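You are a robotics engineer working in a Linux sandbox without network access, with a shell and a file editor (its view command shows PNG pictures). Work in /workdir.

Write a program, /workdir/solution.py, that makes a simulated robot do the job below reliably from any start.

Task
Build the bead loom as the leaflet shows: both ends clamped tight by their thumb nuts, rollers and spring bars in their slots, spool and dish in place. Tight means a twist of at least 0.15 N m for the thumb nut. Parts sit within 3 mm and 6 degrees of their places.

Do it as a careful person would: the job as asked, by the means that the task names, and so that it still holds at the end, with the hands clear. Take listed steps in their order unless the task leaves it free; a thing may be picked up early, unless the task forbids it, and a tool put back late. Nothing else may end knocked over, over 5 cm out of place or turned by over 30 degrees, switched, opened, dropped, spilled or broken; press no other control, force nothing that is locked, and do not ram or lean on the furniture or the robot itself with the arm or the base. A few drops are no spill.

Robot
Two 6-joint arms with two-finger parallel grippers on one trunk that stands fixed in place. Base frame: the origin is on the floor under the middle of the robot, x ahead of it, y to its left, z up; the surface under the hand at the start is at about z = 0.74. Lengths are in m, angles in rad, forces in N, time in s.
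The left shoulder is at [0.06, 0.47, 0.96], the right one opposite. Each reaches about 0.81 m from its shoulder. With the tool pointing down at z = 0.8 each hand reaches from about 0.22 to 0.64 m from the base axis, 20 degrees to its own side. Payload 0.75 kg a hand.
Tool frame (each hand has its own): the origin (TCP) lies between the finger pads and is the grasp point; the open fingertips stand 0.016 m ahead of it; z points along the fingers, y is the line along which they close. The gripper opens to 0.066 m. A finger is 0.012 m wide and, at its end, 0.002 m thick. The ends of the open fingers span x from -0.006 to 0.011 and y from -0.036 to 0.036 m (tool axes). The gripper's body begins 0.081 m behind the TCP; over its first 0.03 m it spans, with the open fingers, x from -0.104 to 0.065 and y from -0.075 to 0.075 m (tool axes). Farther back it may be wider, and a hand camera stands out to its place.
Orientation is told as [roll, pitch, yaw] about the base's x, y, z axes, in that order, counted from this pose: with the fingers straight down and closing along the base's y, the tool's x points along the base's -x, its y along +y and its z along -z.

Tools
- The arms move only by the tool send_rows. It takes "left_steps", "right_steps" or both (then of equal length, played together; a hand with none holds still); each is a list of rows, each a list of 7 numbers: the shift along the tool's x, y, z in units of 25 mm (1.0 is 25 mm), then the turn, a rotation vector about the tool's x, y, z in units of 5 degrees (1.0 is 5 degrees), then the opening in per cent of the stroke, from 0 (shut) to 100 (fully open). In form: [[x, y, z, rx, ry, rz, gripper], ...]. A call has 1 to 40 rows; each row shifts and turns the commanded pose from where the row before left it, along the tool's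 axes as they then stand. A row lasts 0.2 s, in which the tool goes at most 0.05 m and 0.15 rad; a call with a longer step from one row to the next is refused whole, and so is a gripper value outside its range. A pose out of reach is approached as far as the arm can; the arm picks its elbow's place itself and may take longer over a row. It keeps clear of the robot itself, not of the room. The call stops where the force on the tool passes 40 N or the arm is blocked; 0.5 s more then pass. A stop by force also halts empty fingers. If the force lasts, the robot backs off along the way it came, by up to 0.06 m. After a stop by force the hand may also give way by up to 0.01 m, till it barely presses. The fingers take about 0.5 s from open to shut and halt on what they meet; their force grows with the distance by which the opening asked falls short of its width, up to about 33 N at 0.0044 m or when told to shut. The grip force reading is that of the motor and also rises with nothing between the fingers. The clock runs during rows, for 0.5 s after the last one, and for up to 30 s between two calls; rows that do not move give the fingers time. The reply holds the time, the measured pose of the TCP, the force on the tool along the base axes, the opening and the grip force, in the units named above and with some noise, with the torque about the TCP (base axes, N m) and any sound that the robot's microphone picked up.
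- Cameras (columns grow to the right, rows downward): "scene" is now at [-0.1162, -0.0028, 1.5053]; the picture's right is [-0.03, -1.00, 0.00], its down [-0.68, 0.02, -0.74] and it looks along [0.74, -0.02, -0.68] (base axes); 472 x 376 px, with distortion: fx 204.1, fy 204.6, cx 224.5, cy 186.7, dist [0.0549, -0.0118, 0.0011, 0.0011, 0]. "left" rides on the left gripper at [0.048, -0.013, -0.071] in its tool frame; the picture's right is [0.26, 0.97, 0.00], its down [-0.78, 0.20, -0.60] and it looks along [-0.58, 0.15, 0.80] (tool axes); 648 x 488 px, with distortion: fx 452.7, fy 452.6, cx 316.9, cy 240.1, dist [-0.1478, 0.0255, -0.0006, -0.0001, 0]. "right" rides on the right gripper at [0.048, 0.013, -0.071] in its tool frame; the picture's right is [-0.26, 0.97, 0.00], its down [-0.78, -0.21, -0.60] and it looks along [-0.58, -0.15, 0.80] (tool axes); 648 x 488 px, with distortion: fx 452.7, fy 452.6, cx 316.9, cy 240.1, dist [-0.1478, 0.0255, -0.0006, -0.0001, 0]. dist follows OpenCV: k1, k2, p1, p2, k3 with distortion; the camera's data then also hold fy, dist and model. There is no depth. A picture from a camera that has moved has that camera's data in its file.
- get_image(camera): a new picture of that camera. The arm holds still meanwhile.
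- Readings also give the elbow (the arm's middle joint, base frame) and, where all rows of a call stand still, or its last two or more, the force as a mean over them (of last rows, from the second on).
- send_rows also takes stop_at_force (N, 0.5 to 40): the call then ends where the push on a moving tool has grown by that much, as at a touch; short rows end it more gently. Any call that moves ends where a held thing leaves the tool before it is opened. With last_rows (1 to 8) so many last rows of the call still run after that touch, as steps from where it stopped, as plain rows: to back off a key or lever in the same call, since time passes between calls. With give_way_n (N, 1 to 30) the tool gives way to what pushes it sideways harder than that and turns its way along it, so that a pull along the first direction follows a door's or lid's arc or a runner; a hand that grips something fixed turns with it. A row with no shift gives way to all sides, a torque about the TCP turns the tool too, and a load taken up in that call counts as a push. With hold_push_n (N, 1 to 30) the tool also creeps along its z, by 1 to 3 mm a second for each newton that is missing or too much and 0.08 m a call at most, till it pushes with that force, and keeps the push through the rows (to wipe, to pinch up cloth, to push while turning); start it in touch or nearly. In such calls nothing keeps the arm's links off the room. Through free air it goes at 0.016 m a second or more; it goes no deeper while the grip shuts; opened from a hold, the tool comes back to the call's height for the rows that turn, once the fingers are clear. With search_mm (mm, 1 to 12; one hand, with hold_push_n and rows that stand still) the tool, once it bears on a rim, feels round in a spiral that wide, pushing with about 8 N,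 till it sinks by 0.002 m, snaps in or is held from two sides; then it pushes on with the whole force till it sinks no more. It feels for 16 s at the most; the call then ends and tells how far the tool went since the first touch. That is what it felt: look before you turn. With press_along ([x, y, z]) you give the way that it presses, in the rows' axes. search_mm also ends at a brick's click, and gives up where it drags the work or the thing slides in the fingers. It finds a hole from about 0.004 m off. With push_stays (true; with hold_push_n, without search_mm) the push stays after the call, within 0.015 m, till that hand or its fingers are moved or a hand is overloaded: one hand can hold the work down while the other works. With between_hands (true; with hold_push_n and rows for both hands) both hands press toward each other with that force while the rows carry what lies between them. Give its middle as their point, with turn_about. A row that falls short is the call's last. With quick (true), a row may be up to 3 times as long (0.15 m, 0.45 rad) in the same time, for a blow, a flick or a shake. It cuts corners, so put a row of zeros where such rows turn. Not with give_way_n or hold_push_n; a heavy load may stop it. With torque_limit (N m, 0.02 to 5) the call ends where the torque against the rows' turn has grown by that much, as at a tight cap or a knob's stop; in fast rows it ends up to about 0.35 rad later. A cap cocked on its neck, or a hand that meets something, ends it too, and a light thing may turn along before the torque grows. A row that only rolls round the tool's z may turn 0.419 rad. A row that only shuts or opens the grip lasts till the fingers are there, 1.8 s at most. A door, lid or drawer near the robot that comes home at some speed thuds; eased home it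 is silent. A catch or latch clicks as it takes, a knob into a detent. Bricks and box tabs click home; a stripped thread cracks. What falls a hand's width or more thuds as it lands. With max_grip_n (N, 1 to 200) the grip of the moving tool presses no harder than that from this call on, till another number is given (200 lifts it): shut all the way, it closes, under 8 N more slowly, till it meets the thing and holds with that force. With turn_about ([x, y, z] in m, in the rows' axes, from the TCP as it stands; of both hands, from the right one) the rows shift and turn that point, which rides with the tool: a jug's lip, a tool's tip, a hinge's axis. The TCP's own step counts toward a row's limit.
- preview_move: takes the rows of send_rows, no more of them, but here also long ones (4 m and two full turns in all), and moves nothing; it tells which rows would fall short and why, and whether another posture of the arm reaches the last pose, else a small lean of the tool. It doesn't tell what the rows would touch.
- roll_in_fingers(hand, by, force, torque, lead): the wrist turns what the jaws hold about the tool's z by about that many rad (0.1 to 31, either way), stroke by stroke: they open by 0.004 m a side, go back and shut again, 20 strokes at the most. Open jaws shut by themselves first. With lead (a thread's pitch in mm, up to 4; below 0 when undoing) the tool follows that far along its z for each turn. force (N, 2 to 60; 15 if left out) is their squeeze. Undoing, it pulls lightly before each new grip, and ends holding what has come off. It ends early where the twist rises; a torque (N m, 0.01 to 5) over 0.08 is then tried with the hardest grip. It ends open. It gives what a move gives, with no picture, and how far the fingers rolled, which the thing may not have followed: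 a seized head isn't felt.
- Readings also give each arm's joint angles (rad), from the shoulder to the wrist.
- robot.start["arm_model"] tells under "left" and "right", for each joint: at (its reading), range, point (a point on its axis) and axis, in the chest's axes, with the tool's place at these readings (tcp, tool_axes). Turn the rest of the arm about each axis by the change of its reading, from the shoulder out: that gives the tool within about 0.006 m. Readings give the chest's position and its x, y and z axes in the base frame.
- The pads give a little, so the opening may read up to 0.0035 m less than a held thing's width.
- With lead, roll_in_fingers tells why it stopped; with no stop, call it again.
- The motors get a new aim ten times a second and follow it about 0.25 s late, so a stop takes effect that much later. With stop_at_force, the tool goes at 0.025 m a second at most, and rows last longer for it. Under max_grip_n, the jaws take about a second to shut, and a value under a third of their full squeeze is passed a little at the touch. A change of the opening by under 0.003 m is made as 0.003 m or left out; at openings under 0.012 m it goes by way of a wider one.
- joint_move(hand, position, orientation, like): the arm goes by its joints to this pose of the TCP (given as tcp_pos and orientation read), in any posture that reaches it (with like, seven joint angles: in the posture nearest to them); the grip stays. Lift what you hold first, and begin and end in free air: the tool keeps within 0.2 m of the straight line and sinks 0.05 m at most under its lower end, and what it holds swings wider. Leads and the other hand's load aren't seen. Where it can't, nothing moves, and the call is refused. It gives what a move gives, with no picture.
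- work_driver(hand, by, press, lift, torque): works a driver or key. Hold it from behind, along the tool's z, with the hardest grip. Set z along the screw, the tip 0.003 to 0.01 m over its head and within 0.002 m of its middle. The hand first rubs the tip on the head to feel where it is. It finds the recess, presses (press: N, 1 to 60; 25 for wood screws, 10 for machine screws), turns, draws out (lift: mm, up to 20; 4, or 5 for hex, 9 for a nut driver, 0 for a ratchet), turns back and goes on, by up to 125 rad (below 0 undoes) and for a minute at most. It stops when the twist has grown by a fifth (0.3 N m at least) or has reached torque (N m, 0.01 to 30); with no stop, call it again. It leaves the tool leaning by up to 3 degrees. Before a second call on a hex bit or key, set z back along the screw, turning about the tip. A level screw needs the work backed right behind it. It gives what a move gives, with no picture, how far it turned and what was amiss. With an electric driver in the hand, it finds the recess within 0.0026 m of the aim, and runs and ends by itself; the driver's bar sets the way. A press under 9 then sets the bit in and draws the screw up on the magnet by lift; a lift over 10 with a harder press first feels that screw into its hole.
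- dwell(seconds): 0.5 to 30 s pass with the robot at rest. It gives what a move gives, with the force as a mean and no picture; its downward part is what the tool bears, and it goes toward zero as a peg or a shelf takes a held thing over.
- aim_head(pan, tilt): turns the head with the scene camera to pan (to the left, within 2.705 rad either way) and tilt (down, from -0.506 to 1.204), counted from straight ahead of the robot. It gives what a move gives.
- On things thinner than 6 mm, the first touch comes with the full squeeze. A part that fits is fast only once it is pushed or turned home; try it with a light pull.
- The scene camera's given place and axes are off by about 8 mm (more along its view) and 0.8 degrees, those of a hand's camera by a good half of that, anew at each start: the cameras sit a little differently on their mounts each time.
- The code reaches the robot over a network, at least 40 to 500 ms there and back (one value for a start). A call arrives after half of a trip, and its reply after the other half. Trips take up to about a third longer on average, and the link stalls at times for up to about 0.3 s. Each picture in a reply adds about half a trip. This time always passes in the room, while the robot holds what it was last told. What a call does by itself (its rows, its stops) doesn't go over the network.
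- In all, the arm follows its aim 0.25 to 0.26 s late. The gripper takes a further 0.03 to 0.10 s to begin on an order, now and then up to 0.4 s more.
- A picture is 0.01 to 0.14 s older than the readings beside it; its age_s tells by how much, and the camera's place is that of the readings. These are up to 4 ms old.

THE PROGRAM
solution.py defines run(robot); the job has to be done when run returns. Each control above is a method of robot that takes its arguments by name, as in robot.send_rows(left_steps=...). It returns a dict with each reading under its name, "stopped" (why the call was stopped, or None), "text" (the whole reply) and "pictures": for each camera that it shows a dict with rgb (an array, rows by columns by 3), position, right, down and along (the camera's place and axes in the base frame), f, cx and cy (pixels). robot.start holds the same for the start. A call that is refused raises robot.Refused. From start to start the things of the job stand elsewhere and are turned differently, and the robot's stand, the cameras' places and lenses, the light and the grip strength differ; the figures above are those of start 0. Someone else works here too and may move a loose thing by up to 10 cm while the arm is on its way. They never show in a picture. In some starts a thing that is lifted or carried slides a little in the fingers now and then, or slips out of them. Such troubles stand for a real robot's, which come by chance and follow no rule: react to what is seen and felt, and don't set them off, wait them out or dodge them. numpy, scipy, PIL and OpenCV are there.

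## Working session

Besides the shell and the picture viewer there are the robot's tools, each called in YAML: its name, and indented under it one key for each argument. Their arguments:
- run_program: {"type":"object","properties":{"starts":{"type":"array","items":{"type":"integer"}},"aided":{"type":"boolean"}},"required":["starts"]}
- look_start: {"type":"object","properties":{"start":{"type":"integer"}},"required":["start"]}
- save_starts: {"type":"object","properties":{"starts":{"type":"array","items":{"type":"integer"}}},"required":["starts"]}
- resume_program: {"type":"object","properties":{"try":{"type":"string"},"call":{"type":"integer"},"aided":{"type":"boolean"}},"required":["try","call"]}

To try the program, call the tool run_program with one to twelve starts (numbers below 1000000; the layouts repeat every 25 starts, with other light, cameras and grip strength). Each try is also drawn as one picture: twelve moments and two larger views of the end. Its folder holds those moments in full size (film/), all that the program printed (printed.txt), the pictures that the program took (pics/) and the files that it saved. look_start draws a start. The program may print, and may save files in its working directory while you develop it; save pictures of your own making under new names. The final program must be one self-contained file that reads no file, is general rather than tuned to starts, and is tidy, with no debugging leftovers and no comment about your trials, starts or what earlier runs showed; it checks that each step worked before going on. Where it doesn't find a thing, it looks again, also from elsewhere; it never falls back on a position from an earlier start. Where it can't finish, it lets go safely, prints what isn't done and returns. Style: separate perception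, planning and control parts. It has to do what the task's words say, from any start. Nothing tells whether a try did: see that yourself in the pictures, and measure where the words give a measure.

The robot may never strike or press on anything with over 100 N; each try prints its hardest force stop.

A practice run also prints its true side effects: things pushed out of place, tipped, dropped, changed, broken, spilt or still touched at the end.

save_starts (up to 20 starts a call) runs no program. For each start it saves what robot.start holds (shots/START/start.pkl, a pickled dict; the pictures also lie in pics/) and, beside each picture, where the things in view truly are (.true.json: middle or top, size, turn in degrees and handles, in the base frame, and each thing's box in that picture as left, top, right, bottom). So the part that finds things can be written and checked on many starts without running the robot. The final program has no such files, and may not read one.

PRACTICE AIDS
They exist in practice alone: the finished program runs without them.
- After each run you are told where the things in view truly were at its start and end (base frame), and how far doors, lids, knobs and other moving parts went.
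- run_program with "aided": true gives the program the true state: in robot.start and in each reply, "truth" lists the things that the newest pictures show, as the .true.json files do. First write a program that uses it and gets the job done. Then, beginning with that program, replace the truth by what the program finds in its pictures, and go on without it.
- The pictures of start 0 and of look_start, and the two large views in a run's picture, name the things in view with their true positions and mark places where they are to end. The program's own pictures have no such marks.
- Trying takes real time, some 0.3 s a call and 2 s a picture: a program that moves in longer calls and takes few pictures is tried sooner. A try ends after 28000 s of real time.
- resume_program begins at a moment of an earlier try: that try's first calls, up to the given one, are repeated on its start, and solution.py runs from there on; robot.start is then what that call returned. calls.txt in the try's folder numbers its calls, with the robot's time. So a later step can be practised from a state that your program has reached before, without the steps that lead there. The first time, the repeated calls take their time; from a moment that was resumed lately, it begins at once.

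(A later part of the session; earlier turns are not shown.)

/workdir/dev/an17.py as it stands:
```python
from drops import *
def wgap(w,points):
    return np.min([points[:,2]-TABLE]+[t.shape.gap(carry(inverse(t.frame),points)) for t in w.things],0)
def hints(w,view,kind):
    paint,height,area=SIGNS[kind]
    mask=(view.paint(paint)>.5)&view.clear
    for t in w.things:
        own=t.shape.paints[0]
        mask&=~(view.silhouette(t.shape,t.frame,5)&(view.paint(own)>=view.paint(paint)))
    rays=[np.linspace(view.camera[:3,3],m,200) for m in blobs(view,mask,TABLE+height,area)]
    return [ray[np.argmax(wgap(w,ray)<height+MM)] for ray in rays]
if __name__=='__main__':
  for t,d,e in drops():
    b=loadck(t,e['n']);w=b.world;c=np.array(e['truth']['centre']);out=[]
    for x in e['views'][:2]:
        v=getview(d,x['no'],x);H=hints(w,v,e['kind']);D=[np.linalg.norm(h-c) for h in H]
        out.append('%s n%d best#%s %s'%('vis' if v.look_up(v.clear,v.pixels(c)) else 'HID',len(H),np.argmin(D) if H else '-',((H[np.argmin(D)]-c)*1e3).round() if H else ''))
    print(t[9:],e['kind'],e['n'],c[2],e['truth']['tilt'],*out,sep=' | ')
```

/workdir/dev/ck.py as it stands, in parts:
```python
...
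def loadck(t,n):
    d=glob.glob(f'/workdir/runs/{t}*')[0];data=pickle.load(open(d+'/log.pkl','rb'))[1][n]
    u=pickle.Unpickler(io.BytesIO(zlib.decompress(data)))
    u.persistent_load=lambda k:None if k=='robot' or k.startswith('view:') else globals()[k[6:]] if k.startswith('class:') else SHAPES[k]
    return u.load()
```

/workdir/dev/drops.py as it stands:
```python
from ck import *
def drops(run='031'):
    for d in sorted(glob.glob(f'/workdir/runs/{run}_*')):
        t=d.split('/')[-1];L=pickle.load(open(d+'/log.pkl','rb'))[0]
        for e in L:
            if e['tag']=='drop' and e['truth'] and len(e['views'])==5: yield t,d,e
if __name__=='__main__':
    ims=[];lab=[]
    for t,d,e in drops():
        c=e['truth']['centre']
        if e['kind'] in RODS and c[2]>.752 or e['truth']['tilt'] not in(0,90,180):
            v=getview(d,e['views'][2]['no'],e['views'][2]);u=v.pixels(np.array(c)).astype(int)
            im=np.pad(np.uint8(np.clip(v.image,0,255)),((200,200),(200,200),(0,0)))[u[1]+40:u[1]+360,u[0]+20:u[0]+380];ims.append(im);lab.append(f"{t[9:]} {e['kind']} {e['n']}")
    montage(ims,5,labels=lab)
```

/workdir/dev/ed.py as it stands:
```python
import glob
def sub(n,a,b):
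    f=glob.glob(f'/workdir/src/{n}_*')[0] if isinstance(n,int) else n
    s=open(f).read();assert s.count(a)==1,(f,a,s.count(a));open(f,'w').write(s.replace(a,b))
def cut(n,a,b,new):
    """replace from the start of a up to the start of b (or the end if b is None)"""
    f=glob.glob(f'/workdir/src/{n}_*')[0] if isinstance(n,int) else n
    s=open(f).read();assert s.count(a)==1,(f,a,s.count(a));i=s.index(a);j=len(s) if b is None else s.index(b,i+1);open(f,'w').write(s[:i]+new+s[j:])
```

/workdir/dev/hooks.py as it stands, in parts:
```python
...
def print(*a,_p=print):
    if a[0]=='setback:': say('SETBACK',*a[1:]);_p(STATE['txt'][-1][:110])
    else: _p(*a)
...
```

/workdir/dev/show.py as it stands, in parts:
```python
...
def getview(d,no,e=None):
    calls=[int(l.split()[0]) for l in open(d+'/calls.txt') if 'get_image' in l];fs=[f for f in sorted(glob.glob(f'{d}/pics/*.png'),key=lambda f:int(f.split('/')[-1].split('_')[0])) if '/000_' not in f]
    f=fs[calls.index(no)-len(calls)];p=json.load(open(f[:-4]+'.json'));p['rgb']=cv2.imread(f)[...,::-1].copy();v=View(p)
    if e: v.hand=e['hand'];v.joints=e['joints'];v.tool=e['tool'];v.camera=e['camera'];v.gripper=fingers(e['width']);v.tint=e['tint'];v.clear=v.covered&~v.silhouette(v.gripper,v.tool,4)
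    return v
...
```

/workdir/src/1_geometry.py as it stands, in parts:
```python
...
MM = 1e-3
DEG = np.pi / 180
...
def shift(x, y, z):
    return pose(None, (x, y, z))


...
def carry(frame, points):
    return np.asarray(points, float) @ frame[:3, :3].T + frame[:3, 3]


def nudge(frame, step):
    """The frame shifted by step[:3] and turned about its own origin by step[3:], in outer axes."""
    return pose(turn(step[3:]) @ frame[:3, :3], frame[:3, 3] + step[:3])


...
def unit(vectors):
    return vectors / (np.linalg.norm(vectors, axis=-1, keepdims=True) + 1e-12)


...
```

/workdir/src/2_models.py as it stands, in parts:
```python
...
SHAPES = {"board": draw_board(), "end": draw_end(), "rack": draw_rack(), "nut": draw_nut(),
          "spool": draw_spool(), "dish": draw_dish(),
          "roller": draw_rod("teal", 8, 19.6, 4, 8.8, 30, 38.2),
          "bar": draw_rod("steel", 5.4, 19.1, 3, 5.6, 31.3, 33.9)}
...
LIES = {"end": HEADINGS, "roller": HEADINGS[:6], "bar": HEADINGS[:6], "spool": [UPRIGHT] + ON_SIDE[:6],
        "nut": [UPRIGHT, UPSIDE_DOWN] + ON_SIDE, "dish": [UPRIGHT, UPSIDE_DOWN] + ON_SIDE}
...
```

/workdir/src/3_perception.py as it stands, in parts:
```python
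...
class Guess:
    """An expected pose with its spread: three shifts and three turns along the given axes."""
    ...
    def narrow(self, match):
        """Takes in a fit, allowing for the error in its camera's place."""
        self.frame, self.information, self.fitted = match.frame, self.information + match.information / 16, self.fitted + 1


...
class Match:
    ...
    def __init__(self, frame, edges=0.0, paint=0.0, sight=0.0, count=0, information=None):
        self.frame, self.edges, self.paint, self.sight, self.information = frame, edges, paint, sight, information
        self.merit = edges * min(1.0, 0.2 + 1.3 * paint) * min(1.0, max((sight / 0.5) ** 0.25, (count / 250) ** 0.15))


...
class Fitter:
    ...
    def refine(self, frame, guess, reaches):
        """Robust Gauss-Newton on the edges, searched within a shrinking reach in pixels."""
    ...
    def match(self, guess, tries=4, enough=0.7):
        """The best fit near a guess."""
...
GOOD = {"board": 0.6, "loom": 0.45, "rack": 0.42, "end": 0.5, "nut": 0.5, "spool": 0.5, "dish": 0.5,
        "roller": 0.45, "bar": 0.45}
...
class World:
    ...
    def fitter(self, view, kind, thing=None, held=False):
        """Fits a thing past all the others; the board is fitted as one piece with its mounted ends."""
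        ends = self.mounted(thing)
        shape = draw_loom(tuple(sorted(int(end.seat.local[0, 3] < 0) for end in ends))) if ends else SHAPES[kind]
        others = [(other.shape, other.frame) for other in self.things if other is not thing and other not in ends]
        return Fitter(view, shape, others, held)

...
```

View /tmp/m.png

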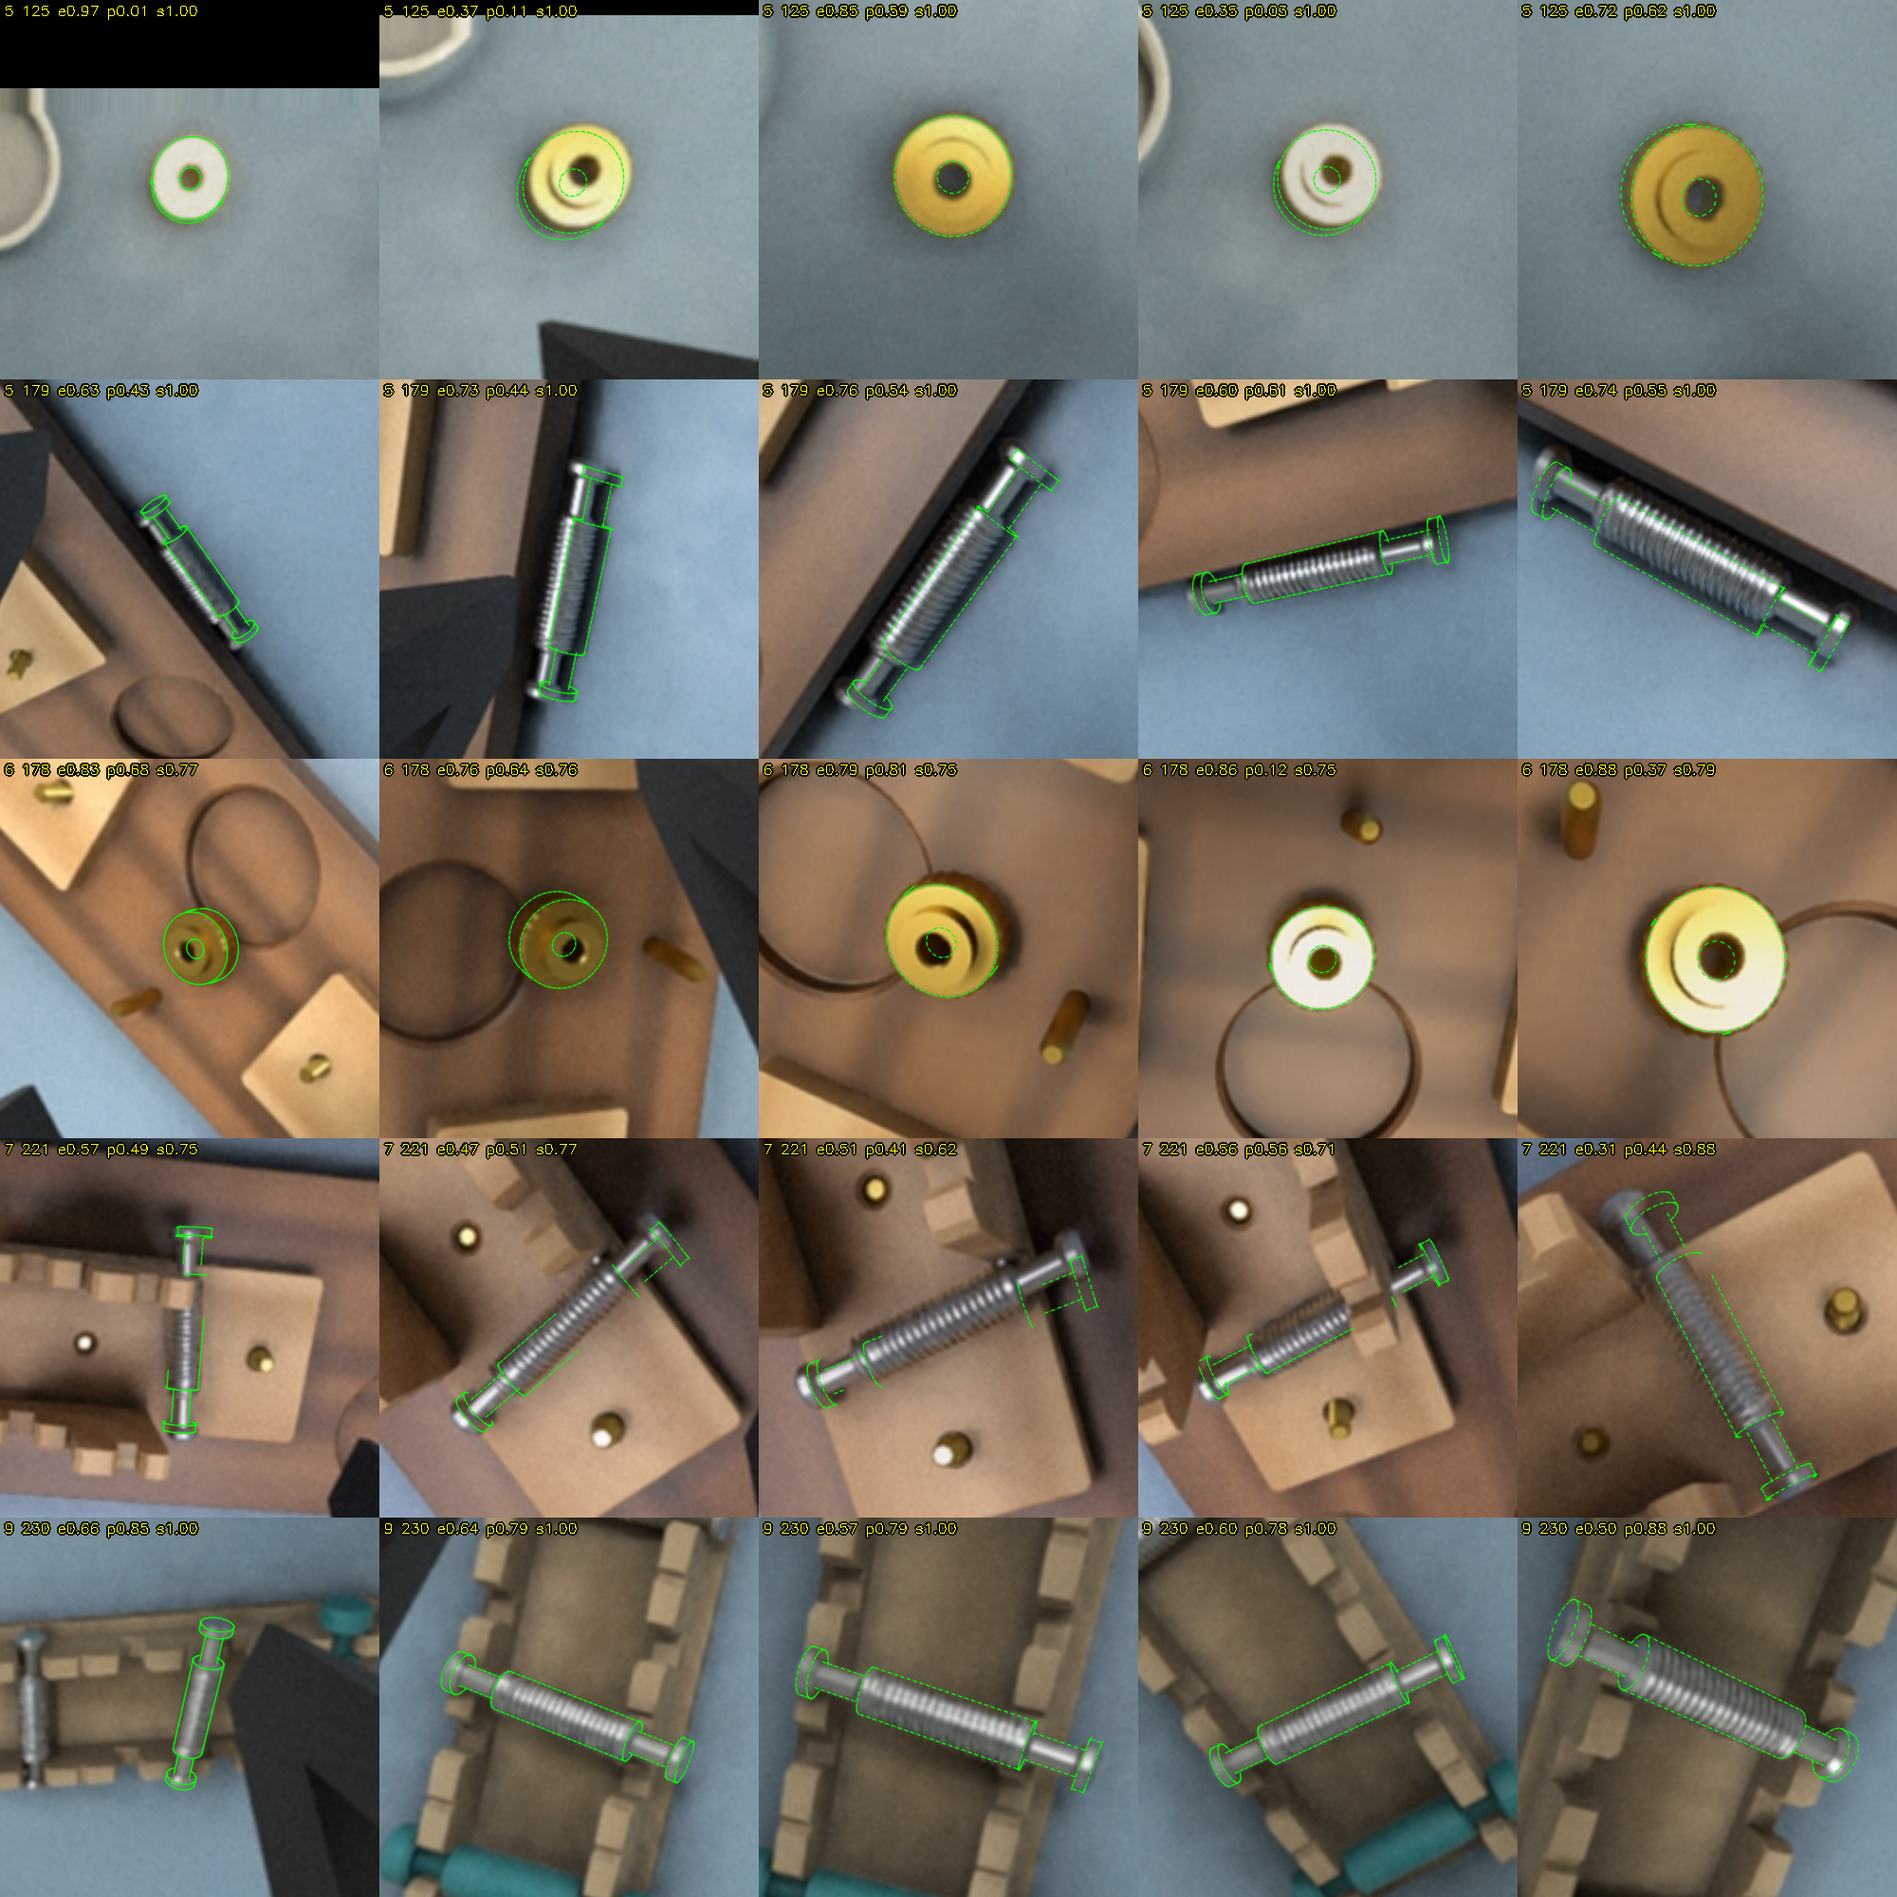

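```bash
cd /workdir/dev && cat > an18.py <<'E'
from an17 import *
def flattened(kind,frame):
    axis=frame[:3,:3]@SHAPES[kind].axis
    goal=unit(axis*(Z if abs(axis[2])>.7 else X+Y));error=np.cross(axis,goal)
    return nudge(frame,np.r_[0,0,0,unit(error)*np.arcsin(np.linalg.norm(error))])
def landed(w,shape,frame,way):
    steps=np.arange(-30,30.1,1)[:,None]*MM*way
    free=np.array([wgap(w,carry(frame,shape.probes[::2])+s).min()>-2*MM for s in steps])
    stops=np.flatnonzero(free[:-1]&~free[1:])
    if not len(stops): return None
    return shift(*steps[stops[np.abs(stops-30).argmin()]]+1.5*MM*way/way[2])@frame
def locate(w,views,kind,point,spread,tries=2):
    fitters=[w.fitter(v,kind) for v in views];shape=SHAPES[kind]
    guesses=[Guess(shift(*point)@lie@shift(*-shape.middle),spread,12*DEG) for lie in LIES[kind]]
    starts=[(f.match(g,tries=tries),f) for g in guesses for f in fitters]
    res=[]
    for start,first in sorted(starts,key=lambda p:-p[0].merit)[:3*len(views)]:
      way=unit(carry(start.frame,shape.middle)-first.view.camera[:3,3])
      for frame,slope,worth in((flattened(kind,start.frame),.3*DEG,1),(start.frame,8*DEG,.8)):
        frame=landed(w,shape,frame,way)
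        if frame is None: continue
        guess=Guess(frame,(4*MM,4*MM,MM),(slope,slope,5*DEG))
        for f in [first]+[f for f in fitters if f is not first]:
            m=f.refine(guess.frame,guess,(9,6,4,3,2))
            if m.merit>GOOD[kind]: guess.narrow(m)
        ms=[f.refine(guess.frame,Guess(guess.frame,.7*MM,DEG),(4,3,2)) for f in fitters]
        res.append((np.mean([m.merit for m in ms]),[m.merit for m in ms],guess.frame,worth*sum(m.count*max(0,m.edges-.45) for m in ms),worth))
    return sorted(res,key=lambda r:-r[3]) or [(0,[0],np.eye(4),0,0)]
def tilt(kind,T): return np.degrees(np.arccos(np.clip(T[2,:3]@SHAPES[kind].axis,-1,1)))
if __name__=='__main__':
  kinds=sys.argv[1].split(',')
  for t,d,e in drops():
    if e['kind'] not in kinds: continue
    b=loadck(t,e['n']);w=b.world;c=np.array(e['truth']['centre']);k=e['kind'];V=[getview(d,x['no'],x) for x in e['views']];out=[];p=None
    t0=time.time()
    for v in V[:2]:
        H=hints(w,v,k)[:4];o=[]
        for h in H:
            r=locate(w,[v],k,h,10*MM)[0];m=carry(r[2],SHAPES[k].middle);ok=np.linalg.norm(m-c)<.04
            o.append(('%.2f' if ok else '(%.2f)')%r[0])
            if ok and r[0]>.4 and p is None: p=m
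        out.append(' '.join(o))
        if p is not None: break
    t1=time.time()
    if p is None: p=c+.008;out.append('NOHINT')
    R=locate(w,V[2:],k,p,8*MM);r=R[0];other=[x for x in R if abs(tilt(k,x[2])-tilt(k,r[2]))>25 and abs(tilt(k,x[2])+tilt(k,r[2])-180)>25*(k not in('nut','dish'))]
    print(t[9:],k,e['n'],e['truth']['tilt'],*out,'p',((p-c)*1e3).round(),'=>',np.array(r[1]),((carry(r[2],SHAPES[k].middle)-c)*1e3).round(1),'tilt %.0f w%.1f sc %.0f'%(tilt(k,r[2]),r[4],r[3]),'2nd %.0f'%other[0][3] if other else '','%.0f+%.0fs'%(t1-t0,time.time()-t1),flush=True)
E
python - <<'E'
from ed import *
sub(3,'''        self.frame, self.edges, self.paint, self.sight, self.information = frame, edges, paint, sight, information
''','''        self.frame, self.edges, self.paint, self.sight = frame, edges, paint, sight
        self.count, self.information = count, information
''')
E
(OMP_NUM_THREADS=1 timeout 570 python an18.py nut,end,spool > /tmp/o1 2>&1 &  OMP_NUM_THREADS=1 timeout 570 python an18.py roller,bar,dish > /tmp/o2 2>&1; wait); cat /tmp/o1 /tmp/o2
```

```text
0 nut 118 0 0.84 (0.33) p [-4.  8. -1.] => [0.74 0.82 0.79] [-4.9  7.7 -0.8] tilt 0 w1.0 sc 107 2nd 26 4+6s
0 nut 144 0  0.81 p [-5.  9. -1.] => [0.73 0.7  0.79] [-5.1  8.8 -0.9] tilt 0 w1.0 sc 100 2nd 48 2+7s
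0 spool 286 0 0.87 p [-1.  9. -1.] => [0.96 0.93 0.84] [-3.   8.5  0.3] tilt 180 w1.0 sc 304 2nd 0 2+6s
1 nut 94 180 0.90 p [ 3. -3. -2.] => [0.79 0.85 0.74] [ 1.5 -2.7  0.2] tilt 180 w1.0 sc 135 2nd 90 2+7s
1 nut 121 180 0.81 p [ 1. -3.  0.] => [0.78 0.42 0.79] [ 0.7 -2.4 -0.7] tilt 180 w1.0 sc 92 2nd 56 2+8s
1 spool 202 90 0.70 (0.25) (0.23) p [ 2. -4. -1.] => [0.76 0.77 0.76] [ 1.4 -3.9 -1.3] tilt 91 w1.0 sc 238 2nd 0 5+7s
2 nut 123 180 0.89 p [-1. -4.  0.] => [0.83 0.84 0.69] [-1.  -4.3 -0. ] tilt 180 w1.0 sc 129 2nd 97 2+8s
2 nut 151 0 0.90 p [-2. -5. -0.] => [0.72 0.95 0.84] [-1.9 -5.2  0.6] tilt 1 w1.0 sc 118  2+7s
2 spool 179 0 0.85 (0.10) p [ 2. -5. -2.] => [0.87 0.91 0.87] [-0.3 -4.7  0.5] tilt 1 w1.0 sc 287 2nd 43 4+7s
3 nut 95 180 0.87 p [-1. -1. -0.] => [0.79 0.64 0.61] [-2.7  0.  -4.4] tilt 0 w1.0 sc 72 2nd 70 2+7s
3 nut 122 0 0.70 p [-2. -0. -1.] => [0.68 0.79 0.89] [-2.   0.1  0.1] tilt 0 w1.0 sc 108  2+7s
3 spool 176 90 0.77 p [-2.  0. -0.] => [0.76 0.65 0.6 ] [-1.6  0.8 -0. ] tilt 90 w1.0 sc 167 2nd 0 2+6s
5 nut 97 0 0.62 (0.76) p [ 2. -3.  0.] => [0.74 0.77 0.72] [ 2.  -1.4  0.4] tilt 0 w1.0 sc 104  4+6s
5 nut 125 180 (0.11)  NOHINT p [8. 8. 8.] => [0.63 0.2  0.67] [ 1.2 -2.9 -4.8] tilt 0 w1.0 sc 80 2nd 47 2+6s
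5 spool 259 0 0.87 (0.23) p [ 4. -2. -1.] => [0.89 0.88 0.86] [ 2.9 -2.7  0.3] tilt 1 w1.0 sc 302 2nd 0 3+6s
6 end 100 0 0.88 p [-2. -2. -0.] => [0.8  0.86 0.88] [-2.  -1.9  0.7] tilt 0 w1.0 sc 534  5+17s
6 nut 178 180 0.88 p [-2. -1. -1.] => [0.78 0.23 0.18] [-3.6  0.1 -1.4] tilt 0 w1.0 sc 44 2nd 17 2+8s
6 nut 206 0 0.88 p [-1. -2. -1.] => [0.86 0.81 0.94] [-0.5 -1.7 -1.1] tilt 1 w1.0 sc 122  2+7s
6 spool 321 180 0.77 (0.20) p [-2. -2. -2.] => [0.87 0.77 0.81] [-1.6 -1.4 -1. ] tilt 1 w1.0 sc 238 2nd 0 4+7s
7 end 91 13 0.78 p [-3. -2. -0.] => [0.76 0.81 0.85] [-3.2 -1.9  0.1] tilt 13 w0.8 sc 377  5+21s
7 spool 248 180 (0.33)  NOHINT p [8. 8. 8.] => [0.89 0.85 0.96] [-3.8 -2.4  0.7] tilt 1 w1.0 sc 300 2nd 10 2+6s
9 end 95 0 0.87 p [ 3. -0. -0.] => [0.77 0.88 0.87] [2.7 0.  0.3] tilt 0 w1.0 sc 500  5+19s
9 nut 149 180 0.75 p [3. 0. 0.] => [0.83 0.87 0.8 ] [ 2.6  0.8 -1.2] tilt 180 w1.0 sc 145 2nd 92 2+9s
9 nut 175 0  0.82 p [ 4. -0. -1.] => [0.77 0.75 0.73] [ 3.2  0.2 -1.7] tilt 0 w1.0 sc 99 2nd 44 2+9s
9 spool 289 90  0.74 p [ 4.  1. -1.] => [0.74 0.72 0.64] [3.3 1.2 0.6] tilt 91 w1.0 sc 192 2nd 0 2+8s
0 bar 203 90 (0.21) (0.47) (0.23) 0.59 p [-10.   8.   0.] => [0.71 0.78 0.59] [-9.3  7.  -1.4] tilt 90 w1.0 sc 130 2nd 19 5+5s
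0 roller 230 90 0.71 p [-10.   9.   3.] => [0.66 0.75 0.63] [-9.8  8.3 -0.5] tilt 91 w1.0 sc 159  2+7s
0 bar 257 90 (0.29) (0.46) 0.72 (0.36) p [-11.  10.   3.] => [0.61 0.72 0.67] [-10.8   9.4   0.1] tilt 90 w1.0 sc 97  6+7s
0 dish 312 0 (0.00) 0.81 p [-4.  9.  1.] => [0.9  0.86 0.86] [-4.3  8.7  0.3] tilt 0 w1.0 sc 202 2nd 119 4+8s
1 roller 148 92 0.93 p [ 9. -2. -9.] => [0.69 0.76 0.58] [ 1.7 -2.2  0.5] tilt 91 w1.0 sc 197  2+8s
1 roller 175 90 0.78 (0.68) (0.65) p [ 3. -2. -2.] => [0.63 0.84 0.78] [ 1.6 -2.  -0.4] tilt 89 w1.0 sc 196  6+8s
1 dish 230 0 (0.31) 0.86 p [ 0. -4. -0.] => [0.99 0.96 0.94] [-0.  -3.3  0.2] tilt 0 w1.0 sc 240 2nd 154 4+8s
2 dish 206 21 (0.60) 0.90 p [-1. -4. -0.] => [0.98 0.98 0.98] [-0.6 -4.4  0. ] tilt 21 w0.8 sc 204 2nd 128 5+9s
3 roller 149 92   NOHINT p [8. 8. 8.] => [0.72 0.68 0.71] [-3.3  1.2 -0.4] tilt 90 w1.0 sc 180  0+8s
5 bar 179 90 (0.27) 0.67 (0.10) p [ 5. -3. -1.] => [0.63 0.63 0.55] [ 4.1 -2.4  0.4] tilt 90 w1.0 sc 117  4+6s
5 roller 205 92 0.72 p [ 6. -3. -0.] => [0.75 0.74 0.73] [ 5.2 -2.4 -1.6] tilt 90 w1.0 sc 219  2+6s
5 bar 231 89 (0.45) 0.76 (0.00) (0.28) p [11. -1. -8.] => [0.68 0.74 0.7 ] [ 5.8 -1.7 -0.3] tilt 90 w1.0 sc 134  5+6s
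5 dish 287 0 (0.58) 0.78 p [ 3. -4.  0.] => [0.93 0.88 0.9 ] [ 3.  -3.4 -0.2] tilt 0 w1.0 sc 215 2nd 129 4+8s
6 roller 235 90 0.80 0.48 p [-1. -1. -1.] => [0.81 0.68 0.76] [-1.3 -1.3 -0.5] tilt 90 w1.0 sc 163  4+6s
6 bar 263 90 0.45 (0.16) 0.20 0.48 p [-1. -3. -2.] => [0.59 0.52 0.34] [-2.3 -0.6  0.8] tilt 90 w1.0 sc 90 2nd 7 7+7s
6 bar 292 90 (0.00) 0.70 (0.47) (0.34) p [-2. -1. -1.] => [0.76 0.77 0.67] [-2.4 -1.3 -0.4] tilt 90 w1.0 sc 153  6+6s
6 dish 351 0 (0.00) 0.86 p [-0. -2.  1.] => [0.94 0.92 0.94] [-1.2 -1.8  1.7] tilt 0 w1.0 sc 227 2nd 142 4+8s
7 roller 139 90 0.75 p [-3. -2. -2.] => [0.67 0.71 0.6 ] [-3.1 -1.6  0.4] tilt 90 w1.0 sc 154  1+6s
7 bar 169 90 (0.45) 0.66 (0.36) (0.31) p [-3. -2. -0.] => [0.6  0.77 0.55] [-3.1 -2.2 -0.8] tilt 90 w1.0 sc 90  6+6s
7 roller 195 92 0.82 (0.58) (0.59) p [-0. -0. -3.] => [0.78 0.83 0.72] [-2.7 -1.  -0.6] tilt 87 w0.8 sc 187  5+6s
7 bar 221 90 0.44 0.25 0.24 p [-2. -2. -2.] => [0.56 0.51 0.29] [-2.7 -1.5  0.3] tilt 90 w1.0 sc 80 2nd 2 5+6s
7 dish 274 0 (0.11) 0.90 (0.70) p [-4. -2.  0.] => [0.97 0.93 0.92] [-3.6 -2.5  0.2] tilt 1 w1.0 sc 233 2nd 149 6+8s
9 roller 204 90 0.71 0.71 0.41 p [2. 1. 0.] => [0.66 0.67 0.67] [ 2.2 -0.3 -1.6] tilt 90 w1.0 sc 151  7+11s
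9 bar 230 89 (0.26) 0.67 p [ 0.  3. -1.] => [0.56 0.59 0.53] [ 0.7  2.2 -0.9] tilt 90 w1.0 sc 59  4+10s
9 bar 256 90 (0.07) 0.66 (0.18) (0.76) p [1. 1. 0.] => [0.67 0.62 0.75] [1.7 2.  0.4] tilt 90 w1.0 sc 100  8+11s
9 dish 315 0 (0.55) 0.77 p [3. 0. 0.] => [0.91 0.97 0.97] [3.5 0.5 0.8] tilt 1 w1.0 sc 237 2nd 146 6+10s
```

```bash
cd /workdir && ls runs/030_start25/film | head -20; python - <<'E'
from PIL import Image
import glob
f=sorted(glob.glob('/workdir/runs/030_start25/film/*'))
ims=[Image.open(x).convert('RGB') for x in f]
print([i.size for i in ims])
w,h=ims[0].size
W=Image.new('RGB',(w*3,h*2))
for i,k in enumerate([1,3,5,8,9,10]): W.paste(ims[k],((i%3)*w,(i//3)*h))
W.save('/tmp/a.png')
E
```

```text
00_0s.png
01_37s.png
02_77s.png
03_118s.png
04_170s.png
05_238s.png
06_345s.png
07_477s.png
08_671s.png
09_787s.png
10_923s.png
11_1035s.png
[(640, 400), (640, 400), (640, 400), (640, 400), (640, 400), (640, 400), (640, 400), (640, 400), (640, 400), (640, 400), (640, 400), (640, 400)]
```

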